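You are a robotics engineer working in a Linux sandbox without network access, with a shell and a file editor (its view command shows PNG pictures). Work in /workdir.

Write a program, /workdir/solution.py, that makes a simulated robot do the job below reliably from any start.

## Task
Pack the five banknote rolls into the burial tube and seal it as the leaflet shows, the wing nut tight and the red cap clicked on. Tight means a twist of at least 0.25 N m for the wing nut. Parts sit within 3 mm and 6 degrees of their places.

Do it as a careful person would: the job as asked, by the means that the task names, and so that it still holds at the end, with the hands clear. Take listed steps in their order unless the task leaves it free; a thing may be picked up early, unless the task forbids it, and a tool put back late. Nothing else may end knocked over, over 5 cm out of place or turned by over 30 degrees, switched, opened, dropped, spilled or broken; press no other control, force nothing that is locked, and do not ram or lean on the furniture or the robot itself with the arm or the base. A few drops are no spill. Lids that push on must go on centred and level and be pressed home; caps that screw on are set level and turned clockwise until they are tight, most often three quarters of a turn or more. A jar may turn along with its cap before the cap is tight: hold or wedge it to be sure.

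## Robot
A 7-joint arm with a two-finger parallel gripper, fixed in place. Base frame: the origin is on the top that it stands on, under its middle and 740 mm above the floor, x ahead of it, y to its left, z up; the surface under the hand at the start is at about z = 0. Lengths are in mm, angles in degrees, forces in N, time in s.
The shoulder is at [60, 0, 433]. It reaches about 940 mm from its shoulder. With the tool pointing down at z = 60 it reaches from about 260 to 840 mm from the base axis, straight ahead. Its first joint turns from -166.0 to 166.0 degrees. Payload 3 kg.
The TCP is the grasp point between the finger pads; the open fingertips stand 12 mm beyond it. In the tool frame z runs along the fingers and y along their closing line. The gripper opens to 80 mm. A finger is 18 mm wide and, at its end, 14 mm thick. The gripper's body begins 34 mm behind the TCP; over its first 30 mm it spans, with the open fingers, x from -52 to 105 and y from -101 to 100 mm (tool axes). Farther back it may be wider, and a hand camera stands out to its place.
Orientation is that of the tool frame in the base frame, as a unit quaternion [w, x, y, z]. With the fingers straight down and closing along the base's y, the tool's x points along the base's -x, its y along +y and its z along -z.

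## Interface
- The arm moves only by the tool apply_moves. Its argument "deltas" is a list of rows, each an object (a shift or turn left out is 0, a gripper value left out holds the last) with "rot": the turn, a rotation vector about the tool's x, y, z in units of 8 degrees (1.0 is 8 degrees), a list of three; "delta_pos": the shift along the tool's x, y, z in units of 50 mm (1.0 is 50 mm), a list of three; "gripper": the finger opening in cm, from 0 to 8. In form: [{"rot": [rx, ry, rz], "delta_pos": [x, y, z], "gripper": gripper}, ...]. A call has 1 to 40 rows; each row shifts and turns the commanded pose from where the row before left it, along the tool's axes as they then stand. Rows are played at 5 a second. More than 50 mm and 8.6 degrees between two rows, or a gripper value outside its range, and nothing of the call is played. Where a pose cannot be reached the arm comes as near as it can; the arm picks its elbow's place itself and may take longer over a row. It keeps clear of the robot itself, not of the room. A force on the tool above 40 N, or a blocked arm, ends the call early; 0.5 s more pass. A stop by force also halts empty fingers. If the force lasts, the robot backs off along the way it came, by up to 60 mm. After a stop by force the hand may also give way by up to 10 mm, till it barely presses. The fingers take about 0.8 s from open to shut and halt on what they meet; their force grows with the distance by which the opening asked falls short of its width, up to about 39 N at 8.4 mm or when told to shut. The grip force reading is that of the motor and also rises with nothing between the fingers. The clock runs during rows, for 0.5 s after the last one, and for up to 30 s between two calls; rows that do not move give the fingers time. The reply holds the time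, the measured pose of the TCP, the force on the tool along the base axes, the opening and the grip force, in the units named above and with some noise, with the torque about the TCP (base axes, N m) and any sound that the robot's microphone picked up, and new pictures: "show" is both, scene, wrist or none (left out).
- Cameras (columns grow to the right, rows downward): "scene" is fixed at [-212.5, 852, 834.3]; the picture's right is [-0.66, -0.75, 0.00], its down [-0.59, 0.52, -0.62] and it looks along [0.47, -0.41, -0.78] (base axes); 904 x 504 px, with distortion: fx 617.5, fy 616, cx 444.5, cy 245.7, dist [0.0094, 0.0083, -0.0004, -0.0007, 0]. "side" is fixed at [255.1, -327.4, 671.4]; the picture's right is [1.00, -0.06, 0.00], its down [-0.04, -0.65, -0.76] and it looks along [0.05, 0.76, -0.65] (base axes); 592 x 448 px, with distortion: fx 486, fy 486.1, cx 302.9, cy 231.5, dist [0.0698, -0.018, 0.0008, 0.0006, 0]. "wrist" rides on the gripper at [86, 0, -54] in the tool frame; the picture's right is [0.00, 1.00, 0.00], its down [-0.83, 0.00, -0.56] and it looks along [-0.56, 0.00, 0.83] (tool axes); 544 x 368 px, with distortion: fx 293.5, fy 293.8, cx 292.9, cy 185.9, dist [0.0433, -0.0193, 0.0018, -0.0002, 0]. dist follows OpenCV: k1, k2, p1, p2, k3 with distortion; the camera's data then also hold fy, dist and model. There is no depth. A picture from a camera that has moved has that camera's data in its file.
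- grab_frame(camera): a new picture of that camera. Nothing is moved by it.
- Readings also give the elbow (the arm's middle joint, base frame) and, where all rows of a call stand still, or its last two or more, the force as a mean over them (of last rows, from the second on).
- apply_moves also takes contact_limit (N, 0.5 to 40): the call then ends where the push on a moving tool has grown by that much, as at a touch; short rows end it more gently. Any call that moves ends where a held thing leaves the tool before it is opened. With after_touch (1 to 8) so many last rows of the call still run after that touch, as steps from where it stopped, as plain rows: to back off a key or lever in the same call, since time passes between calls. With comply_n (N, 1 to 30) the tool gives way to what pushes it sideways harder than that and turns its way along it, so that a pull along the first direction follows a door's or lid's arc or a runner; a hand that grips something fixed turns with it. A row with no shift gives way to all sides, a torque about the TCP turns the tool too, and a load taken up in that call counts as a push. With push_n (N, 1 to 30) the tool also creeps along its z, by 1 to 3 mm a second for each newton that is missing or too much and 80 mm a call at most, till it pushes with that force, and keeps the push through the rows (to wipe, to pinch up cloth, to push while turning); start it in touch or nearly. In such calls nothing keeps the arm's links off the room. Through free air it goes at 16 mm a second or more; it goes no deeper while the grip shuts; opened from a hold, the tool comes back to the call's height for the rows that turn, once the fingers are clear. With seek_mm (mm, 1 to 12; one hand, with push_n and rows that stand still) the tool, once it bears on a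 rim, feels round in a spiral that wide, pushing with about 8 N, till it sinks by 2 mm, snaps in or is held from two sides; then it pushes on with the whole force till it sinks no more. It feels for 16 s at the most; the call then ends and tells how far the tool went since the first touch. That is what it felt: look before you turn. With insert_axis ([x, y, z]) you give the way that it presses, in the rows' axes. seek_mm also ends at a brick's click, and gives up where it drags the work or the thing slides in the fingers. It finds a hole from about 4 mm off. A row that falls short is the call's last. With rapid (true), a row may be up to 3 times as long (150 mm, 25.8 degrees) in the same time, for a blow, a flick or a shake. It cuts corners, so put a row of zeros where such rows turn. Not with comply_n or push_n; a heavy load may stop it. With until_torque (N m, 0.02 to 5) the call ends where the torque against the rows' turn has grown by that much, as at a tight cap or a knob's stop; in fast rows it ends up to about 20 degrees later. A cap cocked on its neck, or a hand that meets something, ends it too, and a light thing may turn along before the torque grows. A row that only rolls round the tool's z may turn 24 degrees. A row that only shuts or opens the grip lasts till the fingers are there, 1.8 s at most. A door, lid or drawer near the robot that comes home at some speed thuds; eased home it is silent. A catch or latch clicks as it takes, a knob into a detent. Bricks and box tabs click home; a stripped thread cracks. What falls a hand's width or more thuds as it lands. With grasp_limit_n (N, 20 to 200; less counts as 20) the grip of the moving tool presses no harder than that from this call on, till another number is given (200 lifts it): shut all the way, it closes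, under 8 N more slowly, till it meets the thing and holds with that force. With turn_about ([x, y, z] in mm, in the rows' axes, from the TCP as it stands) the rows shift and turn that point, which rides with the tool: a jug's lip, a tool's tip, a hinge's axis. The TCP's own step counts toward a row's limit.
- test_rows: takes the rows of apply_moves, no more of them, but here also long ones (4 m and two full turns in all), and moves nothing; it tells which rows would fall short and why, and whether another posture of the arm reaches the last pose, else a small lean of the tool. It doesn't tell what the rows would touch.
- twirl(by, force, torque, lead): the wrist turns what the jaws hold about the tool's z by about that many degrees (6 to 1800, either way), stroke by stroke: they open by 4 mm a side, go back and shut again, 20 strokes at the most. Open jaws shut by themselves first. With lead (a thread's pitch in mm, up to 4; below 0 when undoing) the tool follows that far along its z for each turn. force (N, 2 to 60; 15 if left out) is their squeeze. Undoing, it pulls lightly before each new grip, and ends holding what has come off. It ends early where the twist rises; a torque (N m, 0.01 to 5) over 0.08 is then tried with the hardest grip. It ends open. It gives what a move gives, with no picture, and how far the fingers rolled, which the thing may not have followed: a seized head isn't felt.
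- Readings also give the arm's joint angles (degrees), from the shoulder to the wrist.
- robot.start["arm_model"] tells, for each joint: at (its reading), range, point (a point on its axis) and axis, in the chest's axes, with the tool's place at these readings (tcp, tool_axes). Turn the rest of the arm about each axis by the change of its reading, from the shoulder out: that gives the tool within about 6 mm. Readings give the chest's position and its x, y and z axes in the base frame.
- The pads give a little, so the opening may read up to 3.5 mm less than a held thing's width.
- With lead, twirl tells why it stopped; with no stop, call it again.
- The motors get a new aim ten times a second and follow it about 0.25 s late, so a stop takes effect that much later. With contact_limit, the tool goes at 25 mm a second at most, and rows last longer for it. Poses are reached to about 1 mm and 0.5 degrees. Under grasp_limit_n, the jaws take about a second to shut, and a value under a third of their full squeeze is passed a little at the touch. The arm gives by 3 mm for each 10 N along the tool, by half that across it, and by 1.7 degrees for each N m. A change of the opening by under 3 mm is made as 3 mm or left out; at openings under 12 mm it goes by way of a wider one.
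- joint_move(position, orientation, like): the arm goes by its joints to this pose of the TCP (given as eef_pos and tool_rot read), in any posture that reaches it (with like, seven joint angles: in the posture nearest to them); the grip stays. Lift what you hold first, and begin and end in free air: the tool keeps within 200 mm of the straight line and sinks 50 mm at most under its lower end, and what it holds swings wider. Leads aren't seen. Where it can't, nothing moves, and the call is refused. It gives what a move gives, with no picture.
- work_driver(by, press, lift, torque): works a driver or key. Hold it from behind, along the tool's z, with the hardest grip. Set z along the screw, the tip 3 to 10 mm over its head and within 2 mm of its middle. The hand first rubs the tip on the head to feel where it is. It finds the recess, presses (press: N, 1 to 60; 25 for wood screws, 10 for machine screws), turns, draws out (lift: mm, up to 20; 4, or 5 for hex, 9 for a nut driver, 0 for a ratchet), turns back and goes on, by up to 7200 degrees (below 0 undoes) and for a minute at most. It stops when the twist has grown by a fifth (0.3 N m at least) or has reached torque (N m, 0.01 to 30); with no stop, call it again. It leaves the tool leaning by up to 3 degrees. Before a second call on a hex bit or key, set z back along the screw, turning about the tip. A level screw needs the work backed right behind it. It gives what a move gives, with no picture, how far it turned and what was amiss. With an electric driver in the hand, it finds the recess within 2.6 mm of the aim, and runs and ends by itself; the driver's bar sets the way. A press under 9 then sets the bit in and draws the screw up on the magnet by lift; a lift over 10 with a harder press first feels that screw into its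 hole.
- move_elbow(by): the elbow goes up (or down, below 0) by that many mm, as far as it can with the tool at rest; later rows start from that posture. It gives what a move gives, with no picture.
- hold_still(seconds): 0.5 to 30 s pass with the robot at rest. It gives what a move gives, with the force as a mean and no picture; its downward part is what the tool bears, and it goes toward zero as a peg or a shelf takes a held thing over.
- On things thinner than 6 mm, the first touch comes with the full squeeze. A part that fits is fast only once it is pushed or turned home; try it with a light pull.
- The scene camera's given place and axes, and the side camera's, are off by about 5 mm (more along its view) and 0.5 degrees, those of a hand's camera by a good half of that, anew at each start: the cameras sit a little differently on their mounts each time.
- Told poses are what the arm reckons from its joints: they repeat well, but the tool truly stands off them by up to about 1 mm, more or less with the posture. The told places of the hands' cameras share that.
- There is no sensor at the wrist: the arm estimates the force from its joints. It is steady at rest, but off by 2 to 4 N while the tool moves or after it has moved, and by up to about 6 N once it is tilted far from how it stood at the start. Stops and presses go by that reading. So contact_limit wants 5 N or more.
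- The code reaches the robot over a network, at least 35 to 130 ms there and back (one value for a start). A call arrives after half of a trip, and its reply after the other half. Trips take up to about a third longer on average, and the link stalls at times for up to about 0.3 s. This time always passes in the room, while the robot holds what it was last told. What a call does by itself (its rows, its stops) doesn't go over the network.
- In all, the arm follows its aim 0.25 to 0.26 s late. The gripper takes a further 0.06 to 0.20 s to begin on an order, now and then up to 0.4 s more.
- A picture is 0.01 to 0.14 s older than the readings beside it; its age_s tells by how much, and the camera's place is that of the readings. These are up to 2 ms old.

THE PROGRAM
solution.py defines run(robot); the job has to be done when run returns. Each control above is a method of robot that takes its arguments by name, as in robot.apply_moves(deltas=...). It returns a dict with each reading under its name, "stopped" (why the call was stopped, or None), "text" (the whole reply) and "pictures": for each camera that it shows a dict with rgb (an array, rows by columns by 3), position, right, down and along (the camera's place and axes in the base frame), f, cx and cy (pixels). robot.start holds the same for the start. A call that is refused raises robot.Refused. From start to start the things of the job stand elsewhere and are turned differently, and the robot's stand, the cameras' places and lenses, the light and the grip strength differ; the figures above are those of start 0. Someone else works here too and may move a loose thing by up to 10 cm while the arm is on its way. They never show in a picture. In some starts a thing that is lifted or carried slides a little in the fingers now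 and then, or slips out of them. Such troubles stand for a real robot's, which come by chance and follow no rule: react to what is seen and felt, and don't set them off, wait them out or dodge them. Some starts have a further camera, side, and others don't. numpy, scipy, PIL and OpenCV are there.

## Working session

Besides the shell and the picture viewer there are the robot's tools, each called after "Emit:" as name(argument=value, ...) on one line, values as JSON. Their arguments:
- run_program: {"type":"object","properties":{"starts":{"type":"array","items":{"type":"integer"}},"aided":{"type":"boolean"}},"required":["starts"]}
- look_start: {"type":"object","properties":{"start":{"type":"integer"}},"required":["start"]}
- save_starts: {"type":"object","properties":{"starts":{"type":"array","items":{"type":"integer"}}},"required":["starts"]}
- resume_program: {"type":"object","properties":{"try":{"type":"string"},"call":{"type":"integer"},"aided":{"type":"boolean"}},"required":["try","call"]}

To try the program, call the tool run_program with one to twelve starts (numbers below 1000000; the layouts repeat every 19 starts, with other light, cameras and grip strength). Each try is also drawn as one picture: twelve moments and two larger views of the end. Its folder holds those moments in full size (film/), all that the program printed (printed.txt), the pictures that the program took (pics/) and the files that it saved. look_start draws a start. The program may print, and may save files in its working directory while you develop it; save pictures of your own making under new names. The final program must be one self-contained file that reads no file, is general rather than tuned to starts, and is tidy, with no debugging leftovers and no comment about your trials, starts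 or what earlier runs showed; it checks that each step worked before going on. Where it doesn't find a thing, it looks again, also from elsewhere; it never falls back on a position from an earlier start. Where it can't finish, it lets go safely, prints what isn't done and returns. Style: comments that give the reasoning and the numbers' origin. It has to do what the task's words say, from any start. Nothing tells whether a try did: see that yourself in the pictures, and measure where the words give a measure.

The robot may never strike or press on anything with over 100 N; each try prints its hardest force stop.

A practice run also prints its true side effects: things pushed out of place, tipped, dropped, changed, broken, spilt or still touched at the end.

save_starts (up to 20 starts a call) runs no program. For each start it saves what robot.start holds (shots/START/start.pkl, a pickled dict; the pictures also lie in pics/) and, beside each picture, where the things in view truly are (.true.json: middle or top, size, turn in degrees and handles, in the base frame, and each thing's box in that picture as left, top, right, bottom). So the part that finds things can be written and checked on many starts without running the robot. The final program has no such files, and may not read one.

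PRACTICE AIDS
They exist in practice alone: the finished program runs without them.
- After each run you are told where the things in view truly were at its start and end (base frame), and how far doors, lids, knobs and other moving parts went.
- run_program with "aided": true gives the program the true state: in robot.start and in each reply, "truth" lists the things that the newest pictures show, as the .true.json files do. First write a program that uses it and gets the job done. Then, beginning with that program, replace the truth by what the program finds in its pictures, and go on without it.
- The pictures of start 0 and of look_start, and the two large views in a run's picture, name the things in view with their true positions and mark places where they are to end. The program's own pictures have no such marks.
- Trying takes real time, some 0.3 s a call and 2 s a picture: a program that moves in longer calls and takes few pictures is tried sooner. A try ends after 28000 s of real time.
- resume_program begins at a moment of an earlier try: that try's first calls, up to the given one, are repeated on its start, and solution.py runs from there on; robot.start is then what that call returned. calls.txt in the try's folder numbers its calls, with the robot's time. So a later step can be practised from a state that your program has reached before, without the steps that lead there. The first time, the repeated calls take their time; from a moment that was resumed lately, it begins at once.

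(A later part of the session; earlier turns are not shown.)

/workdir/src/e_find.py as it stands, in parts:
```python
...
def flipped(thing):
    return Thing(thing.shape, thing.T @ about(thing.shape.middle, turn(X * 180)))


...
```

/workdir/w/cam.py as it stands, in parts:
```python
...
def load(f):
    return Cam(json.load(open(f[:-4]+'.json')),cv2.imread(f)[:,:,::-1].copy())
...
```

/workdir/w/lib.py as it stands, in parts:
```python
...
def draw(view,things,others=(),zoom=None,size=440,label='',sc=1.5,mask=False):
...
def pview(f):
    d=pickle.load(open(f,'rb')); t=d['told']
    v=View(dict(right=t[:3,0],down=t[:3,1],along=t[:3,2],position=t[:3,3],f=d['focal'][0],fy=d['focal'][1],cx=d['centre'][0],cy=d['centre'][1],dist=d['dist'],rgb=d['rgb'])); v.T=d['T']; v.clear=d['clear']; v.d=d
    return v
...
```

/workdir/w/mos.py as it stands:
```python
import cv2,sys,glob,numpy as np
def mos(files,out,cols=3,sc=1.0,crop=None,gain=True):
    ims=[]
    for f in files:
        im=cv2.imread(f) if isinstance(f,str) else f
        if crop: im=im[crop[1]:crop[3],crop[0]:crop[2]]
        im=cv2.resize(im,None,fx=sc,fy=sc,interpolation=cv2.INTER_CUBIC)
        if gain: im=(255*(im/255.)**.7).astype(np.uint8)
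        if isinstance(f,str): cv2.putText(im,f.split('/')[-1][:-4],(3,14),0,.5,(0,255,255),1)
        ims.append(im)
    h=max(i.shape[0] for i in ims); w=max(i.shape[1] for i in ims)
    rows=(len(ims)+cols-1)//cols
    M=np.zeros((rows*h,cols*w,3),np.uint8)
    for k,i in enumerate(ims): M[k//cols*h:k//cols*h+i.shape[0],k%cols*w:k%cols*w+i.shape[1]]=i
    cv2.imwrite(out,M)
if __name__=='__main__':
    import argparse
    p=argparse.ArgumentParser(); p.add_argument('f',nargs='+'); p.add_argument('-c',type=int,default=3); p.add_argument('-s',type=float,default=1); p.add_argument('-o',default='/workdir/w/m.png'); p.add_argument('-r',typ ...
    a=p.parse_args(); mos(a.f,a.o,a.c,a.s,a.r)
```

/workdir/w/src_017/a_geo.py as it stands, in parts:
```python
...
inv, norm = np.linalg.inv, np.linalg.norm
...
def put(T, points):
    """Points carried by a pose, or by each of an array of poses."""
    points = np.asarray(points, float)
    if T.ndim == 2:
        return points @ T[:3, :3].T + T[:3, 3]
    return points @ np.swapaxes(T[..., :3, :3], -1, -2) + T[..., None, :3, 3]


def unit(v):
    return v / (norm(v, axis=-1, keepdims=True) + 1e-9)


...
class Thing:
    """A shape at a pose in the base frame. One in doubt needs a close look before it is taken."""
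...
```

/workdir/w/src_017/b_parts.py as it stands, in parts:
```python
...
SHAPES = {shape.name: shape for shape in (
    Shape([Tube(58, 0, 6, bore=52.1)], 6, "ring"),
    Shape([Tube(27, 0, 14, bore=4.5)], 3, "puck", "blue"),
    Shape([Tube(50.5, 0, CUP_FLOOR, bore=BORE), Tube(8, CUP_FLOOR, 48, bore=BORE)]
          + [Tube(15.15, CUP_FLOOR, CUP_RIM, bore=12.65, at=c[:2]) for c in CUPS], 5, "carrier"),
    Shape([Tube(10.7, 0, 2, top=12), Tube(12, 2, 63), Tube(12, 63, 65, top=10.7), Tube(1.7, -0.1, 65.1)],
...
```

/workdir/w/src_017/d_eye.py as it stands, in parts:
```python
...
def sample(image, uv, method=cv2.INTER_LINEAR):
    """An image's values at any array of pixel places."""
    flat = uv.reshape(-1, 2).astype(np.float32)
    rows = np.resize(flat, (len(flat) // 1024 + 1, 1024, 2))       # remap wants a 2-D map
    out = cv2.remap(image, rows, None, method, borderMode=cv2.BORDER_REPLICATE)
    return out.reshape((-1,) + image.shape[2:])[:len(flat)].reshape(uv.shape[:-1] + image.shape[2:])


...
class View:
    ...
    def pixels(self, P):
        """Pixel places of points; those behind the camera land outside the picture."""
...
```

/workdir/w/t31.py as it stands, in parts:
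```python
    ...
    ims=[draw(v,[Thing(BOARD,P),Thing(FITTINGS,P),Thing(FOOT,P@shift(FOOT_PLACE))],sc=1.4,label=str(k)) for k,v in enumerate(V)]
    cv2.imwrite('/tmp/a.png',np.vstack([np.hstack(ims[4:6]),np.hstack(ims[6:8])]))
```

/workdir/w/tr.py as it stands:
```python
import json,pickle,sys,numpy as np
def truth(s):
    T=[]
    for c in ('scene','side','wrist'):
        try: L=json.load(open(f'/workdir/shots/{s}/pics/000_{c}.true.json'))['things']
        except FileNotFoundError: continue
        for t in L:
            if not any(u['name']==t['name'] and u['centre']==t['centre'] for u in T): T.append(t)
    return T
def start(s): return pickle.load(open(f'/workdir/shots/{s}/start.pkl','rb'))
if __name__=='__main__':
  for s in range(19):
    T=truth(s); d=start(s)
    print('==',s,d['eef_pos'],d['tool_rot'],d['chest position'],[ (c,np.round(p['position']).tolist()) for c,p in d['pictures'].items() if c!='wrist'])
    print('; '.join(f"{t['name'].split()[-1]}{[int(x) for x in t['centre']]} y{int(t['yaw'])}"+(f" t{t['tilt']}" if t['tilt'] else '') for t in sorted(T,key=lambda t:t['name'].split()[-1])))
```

```bash
cd /workdir && for s in 38 45; do echo == $s; grep -n -A22 "== cap" runs/018_start$s/log.txt | cut -c1-210 | head -24; done; for s in 40 41 42 43 44 46 51 54; do grep -E "touched|pressed| cap p" runs/018_start$s/log.txt | tail -3| cut -c1-200; done; grep -h " ends " runs/018_*/log.txt | grep cap | cut -c1-150
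```

```text
== 38
239:== cap at call 394
240-#397 828s stack None d[ 0.6 -0.2  0.1] r[-0.1 -0.  -0.1] 
241-   #400 STOP apply_moves: stopped in row 9: the force on the tool changed by as much as was asked; the commanded pose now lies on the row's line, as far along as the tool got
242-#400 834s touched p[348.4 399.9 221.7] w0.0 g0.1 F[-0.2  0.7 -0.3] off[0.2 0.2 1.2] 
243-   #401 SOUND ['heard: snap']
244-#401 837s pressed p[348.6 400.3 220.2] w0.0 g0.5 F[-4.1 -7.4 26.3] 
245-#401 837s cap p[348.6 400.3 220.2] w0.0 g0.5 F[-4.1 -7.4 26.3] off[ 0.4  0.6 -0.3] clicked=True
246-Trouble with the cap: the hand did not arrive (None).
247-#406 843s stack None d[ 0.8 -0.3  0.3] r[-0.1 -0.  -0. ] 
248-   #409 STOP apply_moves: stopped in row 9: the force on the tool changed by as much as was asked; the commanded pose now lies on the row's line, as far along as the tool got
249-#409 850s touched p[348.8 399.8 220.4] w0.0 g24.9 F[ 0.6 -0.1 -0.4] off[ 0.4  0.1 -0.4] 
250-#410 853s pressed p[349.3 400.1 220.2] w0.0 g25.2 F[-4.5 -9.  29.6] 
251-#410 853s cap p[349.3 400.1 220.2] w0.0 g25.2 F[-4.5 -9.  29.6] off[ 0.9  0.4 -0.6] clicked=True
252-Trouble with the cap: the hand did not arrive (None).
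253-#415 859s stack None d[ 1.  -0.2  0.2] r[-0.1 -0.  -0.1] 
254-#418 866s touched p[348.9 399.9 220.5] w0.0 g15.7 F[-0.9 -2.   4.6] off[ 0.2  0.  -0.1] 
255-   #419 STOP apply_moves: stopped in row 13: the force on the tool passed its limit at 42 N (the readings are from after the stop); the commanded pose is now the measured one
256-#419 869s pressed p[349.9 400.4 220.2] w0.0 g0.1 F[ 0.3 -0.9  3. ] text=stopped in row 13: the force on the tool passed its limit at 42 N (the readings are from after the stop); the commanded pose is now th
257-#419 869s cap p[349.9 400.4 220.2] w0.0 g0.1 F[ 0.3 -0.9  3. ] off[ 1.2  0.5 -0.4] clicked=True
258-#421 872s stack None d[1.  0.3 0.8] r[-0.3  0.  -0.1] 
259-#421 872s placed cap d[1.3 0.  0.6] r[-0.2 -0.1 -0.1] E[ 1.  -0.2  0.6] t0/0 merit=0.51 sights=1.0 free=0.51 dz=-0.01 tilt=0.47
260:== cap at call 421
261-The tube is packed and sealed.
== 45
236:== cap at call 417
237-#420 919s stack None d[-0.1 -0.   0.5] r[-0.1  0.  -0. ] 
238-   #423 STOP apply_moves: stopped in row 9: the force on the tool changed by as much as was asked; the commanded pose now lies on the row's line, as far along as the tool got
239-#423 924s touched p[347.5 399.2 221. ] w0.0 g18.6 F[0.6 0.9 1.6] off[ 0.3 -0.3  0.2] 
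240-   #424 SOUND ['heard: snap']
241-#424 927s pressed p[347.7 399.9 219.5] w0.0 g19.0 F[-3.6 -7.1 26.9] 
242-#424 927s cap p[347.7 399.9 219.5] w0.0 g19.0 F[-3.6 -7.1 26.9] off[ 0.5  0.4 -1.3] clicked=True
243-Trouble with the cap: the hand did not arrive (None).
244-#429 933s stack None d[-0.  0.  0.] r[-0.1 -0.  -0. ] 
245-   #432 STOP apply_moves: stopped in row 9: the force on the tool changed by as much as was asked; the commanded pose now lies on the row's line, as far along as the tool got
246-#432 939s touched p[347.  400.1 219.8] w0.0 g18.6 F[-0.9  0.3  3.6] off[-0.3  0.5 -0.5] 
247-#433 942s pressed p[347.3 400.4 219.6] w0.0 g19.4 F[-8.4 -6.9 33.8] 
248-#433 942s cap p[347.3 400.4 219.6] w0.0 g19.4 F[-8.4 -6.9 33.8] off[ 0.   0.8 -0.7] clicked=True
249-Trouble with the cap: the hand did not arrive (None).
250-#438 948s stack None d[-0.1  0.1 -0. ] r[-0.1  0.  -0.1] 
251-#441 954s touched p[347.6 399.6 219.9] w0.0 g18.7 F[-1.5 -0.8  6.8] off[ 0.4 -0.1 -0.3] 
252-   #442 STOP apply_moves: stopped in row 13: the force on the tool passed its limit at 44 N (the readings are from after the stop); the commanded pose is now the measured one
253-#442 957s pressed p[348.1 400.4 220.3] w0.0 g0.1 F[-0.1  1.1  0.8] text=stopped in row 13: the force on the tool passed its limit at 44 N (the readings are from after the stop); the commanded pose is now th
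254-#442 957s cap p[348.1 400.4 220.3] w0.0 g0.1 F[-0.1  1.1  0.8] off[0.9 0.7 0.1] clicked=True
255-#444 960s stack None d[-0.1  0.1  0.6] r[-0.1  0.1 -0. ] 
256-#444 960s placed cap d[-0.2 -0.2  0.2] r[ 0.  -0.1 -0. ] E[-0.9 -0.8 -0. ] t0/0 merit=0.45 sights=1.0 free=0.45 dz=-0.8 tilt=0.56
257:== cap at call 444
258-The tube is packed and sealed.
#398 873s touched p[346.4 -49.5 221.4] w0.0 g0.0 F[-1.3 -0.1  2.2] off[0.  0.4 0.4] 
#399 876s pressed p[346.9 -50.  220.2] w0.0 g0.0 F[-0.2 -0.2  3.1] text=stopped in row 10: the force on the tool changed by as much as was asked; the commanded pose now lies on the row's line, as far 
#399 876s cap p[346.9 -50.  220.2] w0.0 g0.0 F[-0.2 -0.2  3.1] off[ 0.5 -0.1 -0.8] clicked=True
#441 978s touched p[349.1  50.1 221.6] w0.0 g18.0 F[ 1.3 -1.6 -1.1] off[0.8 0.1 0.8] 
#442 980s pressed p[349.5  50.3 220.5] w0.0 g17.6 F[-1.2 -0.5  5.7] text=stopped in row 10: the force on the tool changed by as much as was asked; the commanded pose now lies on the row's line, as far
#442 980s cap p[349.5  50.3 220.5] w0.0 g17.6 F[-1.2 -0.5  5.7] off[ 1.2  0.3 -0.3] clicked=True
#423 945s touched p[347.7   0.3 221.6] w0.0 g20.5 F[ 0.9 -0.5  2.7] off[-0.3 -0.1  0.4] 
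#424 948s pressed p[348.2   0.1 220.3] w0.0 g21.3 F[0.7 0.4 2.4] text=stopped in row 11: the force on the tool changed by as much as was asked; the commanded pose now lies on the row's line, as far al
#424 948s cap p[348.2   0.1 220.3] w0.0 g21.3 F[0.7 0.4 2.4] off[ 0.2 -0.3 -0.9] clicked=True
#409 885s touched p[ 246.7 -247.3  221.3] w0.0 g20.9 F[ 0.7 -0.9  3.1] off[ 0.4 -0.6  1.4] 
#410 887s pressed p[ 246.7 -247.3  220.4] w0.0 g20.8 F[1.6 0.1 3.8] text=stopped in row 11: the force on the tool changed by as much as was asked; the commanded pose now lies on the row's line, as far
#410 887s cap p[ 246.7 -247.3  220.4] w0.0 g20.8 F[1.6 0.1 3.8] off[ 0.4 -0.6  0.5] clicked=True
#362 781s touched p[349.5  50.8 221.8] w0.0 g0.2 F[0.6 0.7 2. ] off[ 0.6 -0.2 -0. ] 
#363 783s pressed p[349.9  50.7 220.2] w0.0 g0.1 F[-1.8  0.3  7.5] text=stopped in row 10: the force on the tool changed by as much as was asked; the commanded pose now lies on the row's line, as far 
#363 783s cap p[349.9  50.7 220.2] w0.0 g0.1 F[-1.8  0.3  7.5] off[ 1.  -0.3 -1.6] clicked=True
#473 1135s touched p[348.1 301.  221.5] w0.0 g0.0 F[-1.4  0.5  0.7] off[0.4 0.4 1. ] 
#474 1138s pressed p[348.6 301.3 220.2] w0.0 g0.1 F[0.4 0.9 2.4] text=stopped in row 11: the force on the tool changed by as much as was asked; the commanded pose now lies on the row's line, as far al
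#474 1138s cap p[348.6 301.3 220.2] w0.0 g0.1 F[0.4 0.9 2.4] off[ 0.9  0.7 -0.3] clicked=True
#384 821s touched p[ 348.3 -200.3  221.7] w0.0 g19.5 F[-1.   1.3  0. ] off[-0.  -0.4  0.7] 
#385 824s pressed p[ 348.5 -200.6  220.6] w0.0 g19.0 F[-1.1  1.2  0.9] text=stopped in row 11: the force on the tool changed by as much as was asked; the commanded pose now lies on the row's line, as 
#385 824s cap p[ 348.5 -200.6  220.6] w0.0 g19.0 F[-1.1  1.2  0.9] off[ 0.2 -0.7 -0.4] clicked=True
#463 964s touched p[348.1 -50.  221.5] w0.0 g20.6 F[-0.5  0.7  0.8] off[-0.3  0.1  0.6] 
#464 966s pressed p[348.6 -50.6 220.4] w0.0 g19.9 F[-1.2  0.2  2.8] text=stopped in row 10: the force on the tool changed by as much as was asked; the commanded pose now lies on the row's line, as far
#464 966s cap p[348.6 -50.6 220.4] w0.0 g19.9 F[-1.2  0.2  2.8] off[ 0.2 -0.5 -0.5] clicked=True
#374 789s ends cap d[0. 0. 0.] r[0. 0. 0.] E[ 1.8 -0.7 -0.3] t74/90 clear=0.21
#376 792s ends cap d[0. 0. 0.] r[0. 0. 0.] E[ 1.5 -0.7  1.6] t74/90 clear=0.59
#372 825s ends cap d[0. 0. 0.] r[0. 0. 0.] E[ 1.4 -0.4 -6.6] t65/90 clear=0.27
#374 828s ends cap d[0. 0. 0.] r[0. 0. 0.] E[1.6 0.6 0.4] t90/90 clear=0.24
#416 935s ends cap d[0. 0. 0.] r[0. 0. 0.] E[ 1.9 -0.3  1.3] t75/90 clear=0.18
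#418 938s ends cap d[0. 0. 0.] r[0. 0. 0.] E[ 1.6 -0.1  2.9] t74/90 clear=0.56
#395 898s ends cap d[0. 0. 0.] r[0. 0. 0.] E[-0.  -1.7  0.4] t90/90 clear=0.0
#397 901s ends cap d[0. 0. 0.] r[0. 0. 0.] E[-0.2 -1.9  0.4] t90/90 clear=0.02
#399 903s ends cap d[0. 0. 0.] r[0. 0. 0.] E[-0.2 -2.   0.4] t90/90 clear=0.05
#380 835s ends cap d[0. 0. 0.] r[0. 0. 0.] E[ 0.6 -1.1  0.4] t90/90 clear=0.0
#382 838s ends cap d[0. 0. 0.] r[0. 0. 0.] E[ 0.4 -0.9  0.4] t90/90 clear=0.17
#335 724s ends cap d[0. 0. 0.] r[0. 0. 0.] E[-0.2  0.2  0.4] t90/90 clear=0.0
#337 727s ends cap d[0. 0. 0.] r[0. 0. 0.] E[-0.4  0.2  0.4] t90/90 clear=0.19
#394 869s ends cap d[0. 0. 0.] r[0. 0. 0.] E[0.8 1.3 0.4] t90/90 clear=0.0
#397 877s ends cap d[0. 0. 0.] r[0. 0. 0.] E[-0.3 -0.6  0.4] t90/90 clear=0.27
#371 848s ends cap d[0. 0. 0.] r[0. 0. 0.] E[0.6 0.6 0.4] t90/90 clear=0.0
#374 856s ends cap d[0. 0. 0.] r[0. 0. 0.] E[-0.  -0.3  0.4] t90/90 clear=0.03
#376 858s ends cap d[0. 0. 0.] r[0. 0. 0.] E[-0.4 -0.3  0.4] t90/90 clear=0.03
#389 885s ends cap d[0. 0. 0.] r[0. 0. 0.] E[0.7 0.7 0.4] t90/90 clear=0.0
#392 892s ends cap d[0. 0. 0.] r[0. 0. 0.] E[ 0.1 -0.4  0.4] t90/90 clear=0.04
#394 895s ends cap d[0. 0. 0.] r[0. 0. 0.] E[-0.4 -0.4  0.4] t90/90 clear=0.05
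#448 1080s ends cap d[0. 0. 0.] r[0. 0. 0.] E[1.3 3.1 0.4] t90/90 clear=0.0
#450 1084s ends cap d[0. 0. 0.] r[0. 0. 0.] E[1.3 0.4 0.4] t90/90 clear=0.18
#357 760s ends cap d[0. 0. 0.] r[0. 0. 0.] E[ 0.3 -0.7  0.4] t90/90 clear=0.0
#360 764s ends cap d[0. 0. 0.] r[0. 0. 0.] E[-2.2 -1.7  0.4] t90/90 clear=0.0
#362 767s ends cap d[0. 0. 0.] r[0. 0. 0.] E[-2.1 -1.6  0.4] t90/90 clear=0.0
#375 789s ends cap d[0. 0. 0.] r[0. 0. 0.] E[ 0.5 -0.7  0.4] t90/90 clear=0.0
#378 794s ends cap d[0. 0. 0.] r[0. 0. 0.] E[ 0.4 -0.4  0.4] t90/90 clear=0.03
#380 796s ends cap d[0. 0. 0.] r[0. 0. 0.] E[ 0.4 -0.4  0.4] t90/90 clear=0.07
#407 866s ends cap d[0. 0. 0.] r[0. 0. 0.] E[-0.7 -2.9 -0.6] t90/90 clear=0.0
#409 870s ends cap d[0. 0. 0.] r[0. 0. 0.] E[-1.  -0.2 -0.6] t90/90 clear=0.02
#411 872s ends cap d[0. 0. 0.] r[0. 0. 0.] E[ 0.1 -0.3 -0.6] t90/90 clear=0.05
#415 878s ends cap d[0. 0. 0.] r[0. 0. 0.] E[-1.3 -0.2 -0.6] t90/90 clear=0.0
#417 881s ends cap d[0. 0. 0.] r[0. 0. 0.] E[-0.  -0.2 -0.6] t90/90 clear=0.02
#419 883s ends cap d[0. 0. 0.] r[0. 0. 0.] E[ 0.  -0.2 -0.6] t90/90 clear=0.05
#423 889s ends cap d[0. 0. 0.] r[0. 0. 0.] E[-1.3 -0.4 -0.6] t90/90 clear=0.0
#425 891s ends cap d[0. 0. 0.] r[0. 0. 0.] E[ 0.  -0.3 -0.6] t90/90 clear=0.03
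#427 893s ends cap d[0. 0. 0.] r[0. 0. 0.] E[-0.1 -0.2 -0.6] t90/90 clear=0.07
#431 899s ends cap d[0. 0. 0.] r[0. 0. 0.] E[-1.2 -0.2 -0.6] t90/90 clear=0.0
#433 902s ends cap d[0. 0. 0.] r[0. 0. 0.] E[ 0.1 -0.3 -0.6] t90/90 clear=0.02
#435 904s ends cap d[0. 0. 0.] r[0. 0. 0.] E[-0.1 -0.3 -0.6] t90/90 clear=0.05
#439 910s ends cap d[0. 0. 0.] r[0. 0. 0.] E[ 0.1 -0.2 -0.6] t90/90 clear=0.0
#441 912s ends cap d[0. 0. 0.] r[0. 0. 0.] E[ 0.1 -0.3 -0.6] t90/90 clear=0.03
#443 914s ends cap d[0. 0. 0.] r[0. 0. 0.] E[ 0.1 -0.3 -0.6] t90/90 clear=0.06
#447 920s ends cap d[0. 0. 0.] r[0. 0. 0.] E[ 0.  -0.3 -0.6] t90/90 clear=0.0
#449 923s ends cap d[0. 0. 0.] r[0. 0. 0.] E[-0.1 -0.2 -0.6] t90/90 clear=0.04
#451 925s ends cap d[0. 0. 0.] r[0. 0. 0.] E[-0.1 -0.2 -0.6] t90/90 clear=0.06
#359 774s ends cap d[0. 0. 0.] r[0. 0. 0.] E[ 0.4  0.1 -0.6] t90/90 clear=0.0
#361 777s ends cap d[0. 0. 0.] r[0. 0. 0.] E[ 0.   0.2 -0.6] t90/90 clear=0.18
#435 914s ends cap d[0. 0. 0.] r[0. 0. 0.] E[ 0.9 -3.5  0.4] t90/90 clear=0.0
#437 917s ends cap d[0. 0. 0.] r[0. 0. 0.] E[ 0.7 -3.5  0.4] t90/90 clear=0.04
#439 919s ends cap d[0. 0. 0.] r[0. 0. 0.] E[ 0.6 -3.5  0.4] t90/90 clear=0.09
```

```bash
cd /workdir && export OMP_NUM_THREADS=1 OPENBLAS_NUM_THREADS=1 && cat > w/t33.py <<'E'
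from lib import *
ims=[]
for d in sorted(glob.glob('runs/01[78]_start*')):
    fs=[f for f in sorted(glob.glob(d+'/p*_ends.pkl')) if pickle.load(open(f,'rb'))['name']=='cap'][:3]
    for f in fs:
        v=pview(f); t=Thing(SHAPES['cap'],v.d['found'])
        o=[]
        for x in (t,flipped(t)):
            eye=put(inv(x.T),v.eye); toward=unit(eye*[1,1,0]); P=put(x.T,np.outer([0,1.5,3,7.4],toward)+np.outer([0,0,0,10],Z))
            red=sample(v.rgb[...,0],v.pixels(P)); o.append((-unit(eye)[2],red[:3].min()/(red[3]+1)))
        fa,ra=max(o)
        ims.append(draw(v,[],zoom=t,size=150,label=f"{d[-2:]} {fa:.2f} {ra:.2f}"))
while len(ims)%10: ims.append(ims[0]*0)
cv2.imwrite('/tmp/a.png',np.vstack([np.hstack(ims[i:i+10]) for i in range(0,len(ims),10)]))
E
python3 w/t33.py
```

```text
(no output)
```

View /tmp/a.png

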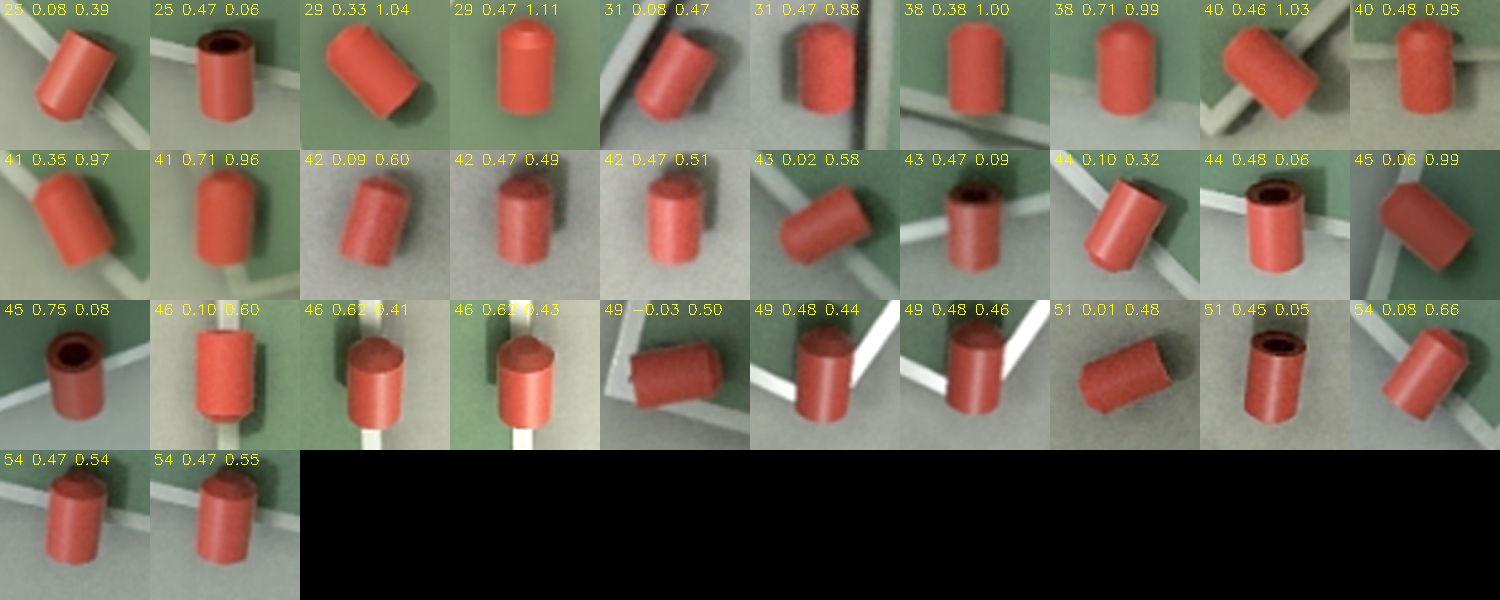

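```bash
cd /workdir && grep -B6 -A8 "did not arrive" runs/018_start54/log.txt | cut -c1-230 | head -40; echo; grep -B5 -A8 "no clear way" runs/018_start43/log.txt | cut -c1-230; echo; grep -B12 -A22 "no room to take" runs/018_start41/log.txt | cut -c1-200; grep -c Trouble runs/018_*/log.txt
```

```text
#28 69s stack None d[ 0.1  0.3 -0.1] r[-0.1  0.   0.1] 
#30 78s lowered p[341.4   3.9  50. ] w5.0 g38.1 F[-0.4 -0.7 -1.7] off[ 0.1 -0.7 20.1] lift=19.53
#33 83s stack None d[-0.1  0.1  0.2] r[-0.  0. -0.] 
#33 83s placed ring d[ 0.1 -0.4  0.1] r[-0.1  0.2 -0. ] E[ 0.2 -0.6  0. ] t0/0 merit=0.49 sights=0.85 free=0.5 dz=0.06 tilt=2.16
== ring at call 33
#33 83s plan puck p[341.4   4.  240. ] w80.0 g0.0 F[ 0.8 -1.3 -1.6] take=84.74 leave=58.9 lean=38 w=54.0
Trouble with the puck: the hand did not arrive (None).
#48 98s examined puck d[-0.1  0.  -0. ] r[ 0.  -0.   0.3] E[ 0.1 -0.3  0. ] t0/0 merit=0.54
#53 108s examined puck d[-0.3  0.  -0. ] r[-0. -0. -0.] E[-0.1 -0.4  0. ] t0/0 merit=0.55
#53 108s plan puck p[245.  120.  159.2] w80.0 g0.1 F[ 0.6 -0.5 -0.8] take=96.07 leave=60.22 lean=38 w=54.0
#57 118s relocated puck d[0.3 0.1 0. ] r[-0. -0.  0.] E[ 0.2 -0.2  0. ] t0/0 merit=0.53 sights=1.0
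#59 120s relocated puck d[0. 0. 0.] r[-0.  0.  0.] E[-13.8  75.8   0. ] t0/0 merit=0.0 sights=1.0
Trouble with the puck: the puck is not where it was.
#63 125s examined puck d[ 13.7 -75.7   0. ] r[ 0. -0. -0.] E[-0.1  0.   0. ] t0/0 merit=0.55
#66 132s examined puck d[ 13.8 -75.7   0. ] r[-0.  0. -0.] E[-0.  0.  0.] t0/0 merit=0.6

#30 78s lowered p[ 278.7 -200.1   49.4] w5.1 g26.6 F[ 0.3 -0.2  1.6] off[-0.1  1.9 18.9] lift=18.75
#33 83s stack None d[0.3 0.1 0.4] r[0.  0.1 0. ] 
#33 83s placed ring d[-0.1 -0.8  0. ] r[0.2 0.2 0. ] E[ 1.2 -0.8 -0. ] t0/0 merit=0.52 sights=0.82 free=0.52 dz=-0.4 tilt=2.78
== ring at call 33
#33 83s restage p[ 278.3 -200.9  239. ] w79.5 g0.1 F[ 1.  -0.6  1.9] place=[ -29.4 -409.1    7.8] take=98.16 leave=25.62 lean=-10 w=54.0
Trouble with the puck: no clear way for the arm.
#38 114s examined puck d[ 0.7 -0.1  0. ] r[-0.  -0.   0.1] E[0.6 0.1 0. ] t0/0 merit=0.53
#41 120s examined puck d[ 0.2 -0.3  0. ] r[-0. -0. -0.] E[ 0.  -0.1  0. ] t0/0 merit=0.56
#41 120s restage p[260.7 -81.3 148.7] w79.5 g0.0 F[ 1.3 -1.2 -0.7] place=[ -29.4 -409.1    7.8] take=87.97 leave=24.13 lean=0 w=54.0
#43 146s relocated puck d[-0.7  0.3  0. ] r[-0.  0. -0.] E[-0.7  0.2  0. ] t0/0 merit=0.49 sights=1.0
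#45 148s relocated puck d[-0.2  0.1  0. ] r[ 0.  0. -0.] E[-0.9  0.3  0. ] t0/0 merit=0.51 sights=1.0
#48 153s gripped p[ 218.  -120.8   21.9] w53.4 g27.2 F[ 1.3 -0.9  0.1] off[-0.2  0.2 -0.2] 
#54 170s in hand puck d[-0.1 -0.7  0.2] r[ 0.2  0.1 -0. ] E[-0.1 -1.5  0. ] t0/0 merit=0.53
   #56 STOP apply_moves: stopped in row 11: the force on the tool changed by as much as was asked; the commanded pose now lies on the row's line, as far along as the tool got

#271 561s stack None d[-0.1  0.4 -0.4] r[-0.1 -0.   0.1] 
#271 561s placed washer d[-0.2  0.4  0. ] r[-0.1 -0.3  0.1] E[ 0.4  0.1 -0.9] t0/0 merit=0.63 sights=0.77 free=0.63 dz=0.72 tilt=1.48
== washer at call 271
#273 565s examined nut d[3.  6.5 0.4] r[-34.1 -13.7 -16.5] E[3.2 6.9 1.3] t90/126 merit=0.32
#276 574s examined nut d[ 0.1 -0.2  0.8] r[-1.   1.5  0.4] E[0.3 0.2 1.6] t125/126 merit=0.31
#278 582s examined nut d[ 6.4 12.5  3. ] r[-36.2  21.7 -10.9] E[ 6.6 12.9  3.9] t90/126 merit=0.26
#291 632s examined nut d[0. 0. 0.] r[0. 0. 0.] E[3.1 7.3 1.3] t90/126 merit=0.34
#294 639s examined nut d[0. 0. 0.] r[0. 0. 0.] E[0.4 0.5 0.2] t126/126 merit=0.28
#296 648s examined nut d[0. 0. 0.] r[0. 0. 0.] E[ 1.1 -0.1  0.1] t123/126 merit=0.34
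#296 648s plan nut p[ 168.  -337.1  147.2] w80.1 g0.0 F[ 1.9 -0.4 -1.1] take=27.86 leave=28.77 lean=-83 w=48.97
#299 665s relocated nut d[-0.1 -0.4 -2.6] r[ 0.2 -0.8 -0.5] E[ 0.9 -0.5 -2.5] t123/126 merit=0.36 sights=1.0
#301 667s relocated nut d[-0.  -0.   0.7] r[ 0.1 -1.5  0.3] E[ 0.9 -0.5 -1.9] t123/126 merit=0.43 sights=1.0
Trouble with the nut: there is no room to take the nut.
#305 672s examined nut d[11.5 17.5  3.1] r[-33.9   0.9 -41. ] E[12.4 17.   1.3] t90/126 merit=0.32
#307 680s examined nut d[-0.1  0.   1. ] r[ 1.6  3.  -0.8] E[ 0.8 -0.5 -0.9] t125/126 merit=0.35
#309 693s examined nut d[-1.1  1.   3. ] r[ 2.7  0.5 -2.5] E[-0.2  0.4  1.2] t126/126 merit=0.34
#309 693s plan nut p[ 168.  -337.5  147.4] w80.1 g0.0 F[ 1.2  0.4 -1.3] take=31.62 leave=26.58 lean=-78 w=49.0
#312 710s relocated nut d[ 0.7 -0.5 -2.3] r[-2.5  0.8  2.2] E[ 0.6 -0.1 -1.2] t124/126 merit=0.41 sights=1.0
#314 711s relocated nut d[-0.1 -0.1  1.3] r[ 0.8 -0.1 -0.5] E[ 0.5 -0.2  0.2] t124/126 merit=0.47 sights=1.0
#317 716s gripped p[ 199.5 -336.6   16.2] w48.6 g22.5 F[ 1.1 -1.   0.8] off[ 0.  -0.2 -0.2] 
#323 726s in hand nut d[ 0.2 -0.4 -1.4] r[-1.5 -0.6  1.8] E[ 1.2 -0.5 -0.1] t2/2 merit=0.47
#323 726s stack None d[-1.1  0.8  0.5] r[-0.  0. -0.] 
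#325 728s in hand nut d[ 0.1 -0.1 -0. ] r[0.2 0.3 0.4] E[ 0.8 -0.9 -0.2] t0/0 merit=0.48
#325 728s stack None d[ 0.4 -1.2 -0.1] r[-0.2  0.  -0. ] 
   #327 STOP apply_moves: stopped in row 13: the force on the tool changed by as much as was asked; the commanded pose now lies on the row's line, as far along as the tool got
#327 733s lowered p[355.1  41.3 185.8] w48.6 g22.6 F[ 4.7 -2.8 -0.8] off[-0.   0.1  0.5] lift=0.0
#330 736s stack None d[-1.1  0.5  0.7] r[-0.  0. -0.] 
#330 736s placed nut d[ 0.2 -0.5  0.6] r[ 0.   0.5 -0.3] E[ 0.8 -0.8  0.3] t0/0 merit=0.42 sights=0.93 free=0.06 dz=14.31 tilt=7.87
== nut at call 330
#332 740s stack None d[-0.4  0.2  0.8] r[ 0.  -0.1 -0.1] 
#332 740s nut nut d[ 0.4 -0.3  7.4] r[-0.1 -0.  43.6] E[ 0.5 -0.5  0.4] t0/0 merit=0.44
   #396 STOP apply_moves: stopped in row 18: the torque grew by the amount asked; the commanded pose is now the measured one
#402 916s pulled p[347.6  49.8 178.7] w18.0 g23.0 F[-1.  -1.8 -1.1] twists=[0.29, 0.4, 0.1, 0.13, 0.31, 0.25]
   #403 STOP apply_moves: stopped in row 2: the torque grew by the amount asked; the commanded pose is now the measured one
#410 925s pulled p[347.9  50.1 178.7] w18.6 g23.2 F[ 1.6 -2.  -0.3] twists=[0.14, 0.34, 0.36, 0.31, 0.52, 0.56, 0.64]
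runs/018_start38/log.txt:2
runs/018_start39/log.txt:7
runs/018_start40/log.txt:0
runs/018_start41/log.txt:1
runs/018_start42/log.txt:1
runs/018_start43/log.txt:1
runs/018_start44/log.txt:0
runs/018_start45/log.txt:2
runs/018_start46/log.txt:3
runs/018_start49/log.txt:6
runs/018_start51/log.txt:0
runs/018_start54/log.txt:2
```

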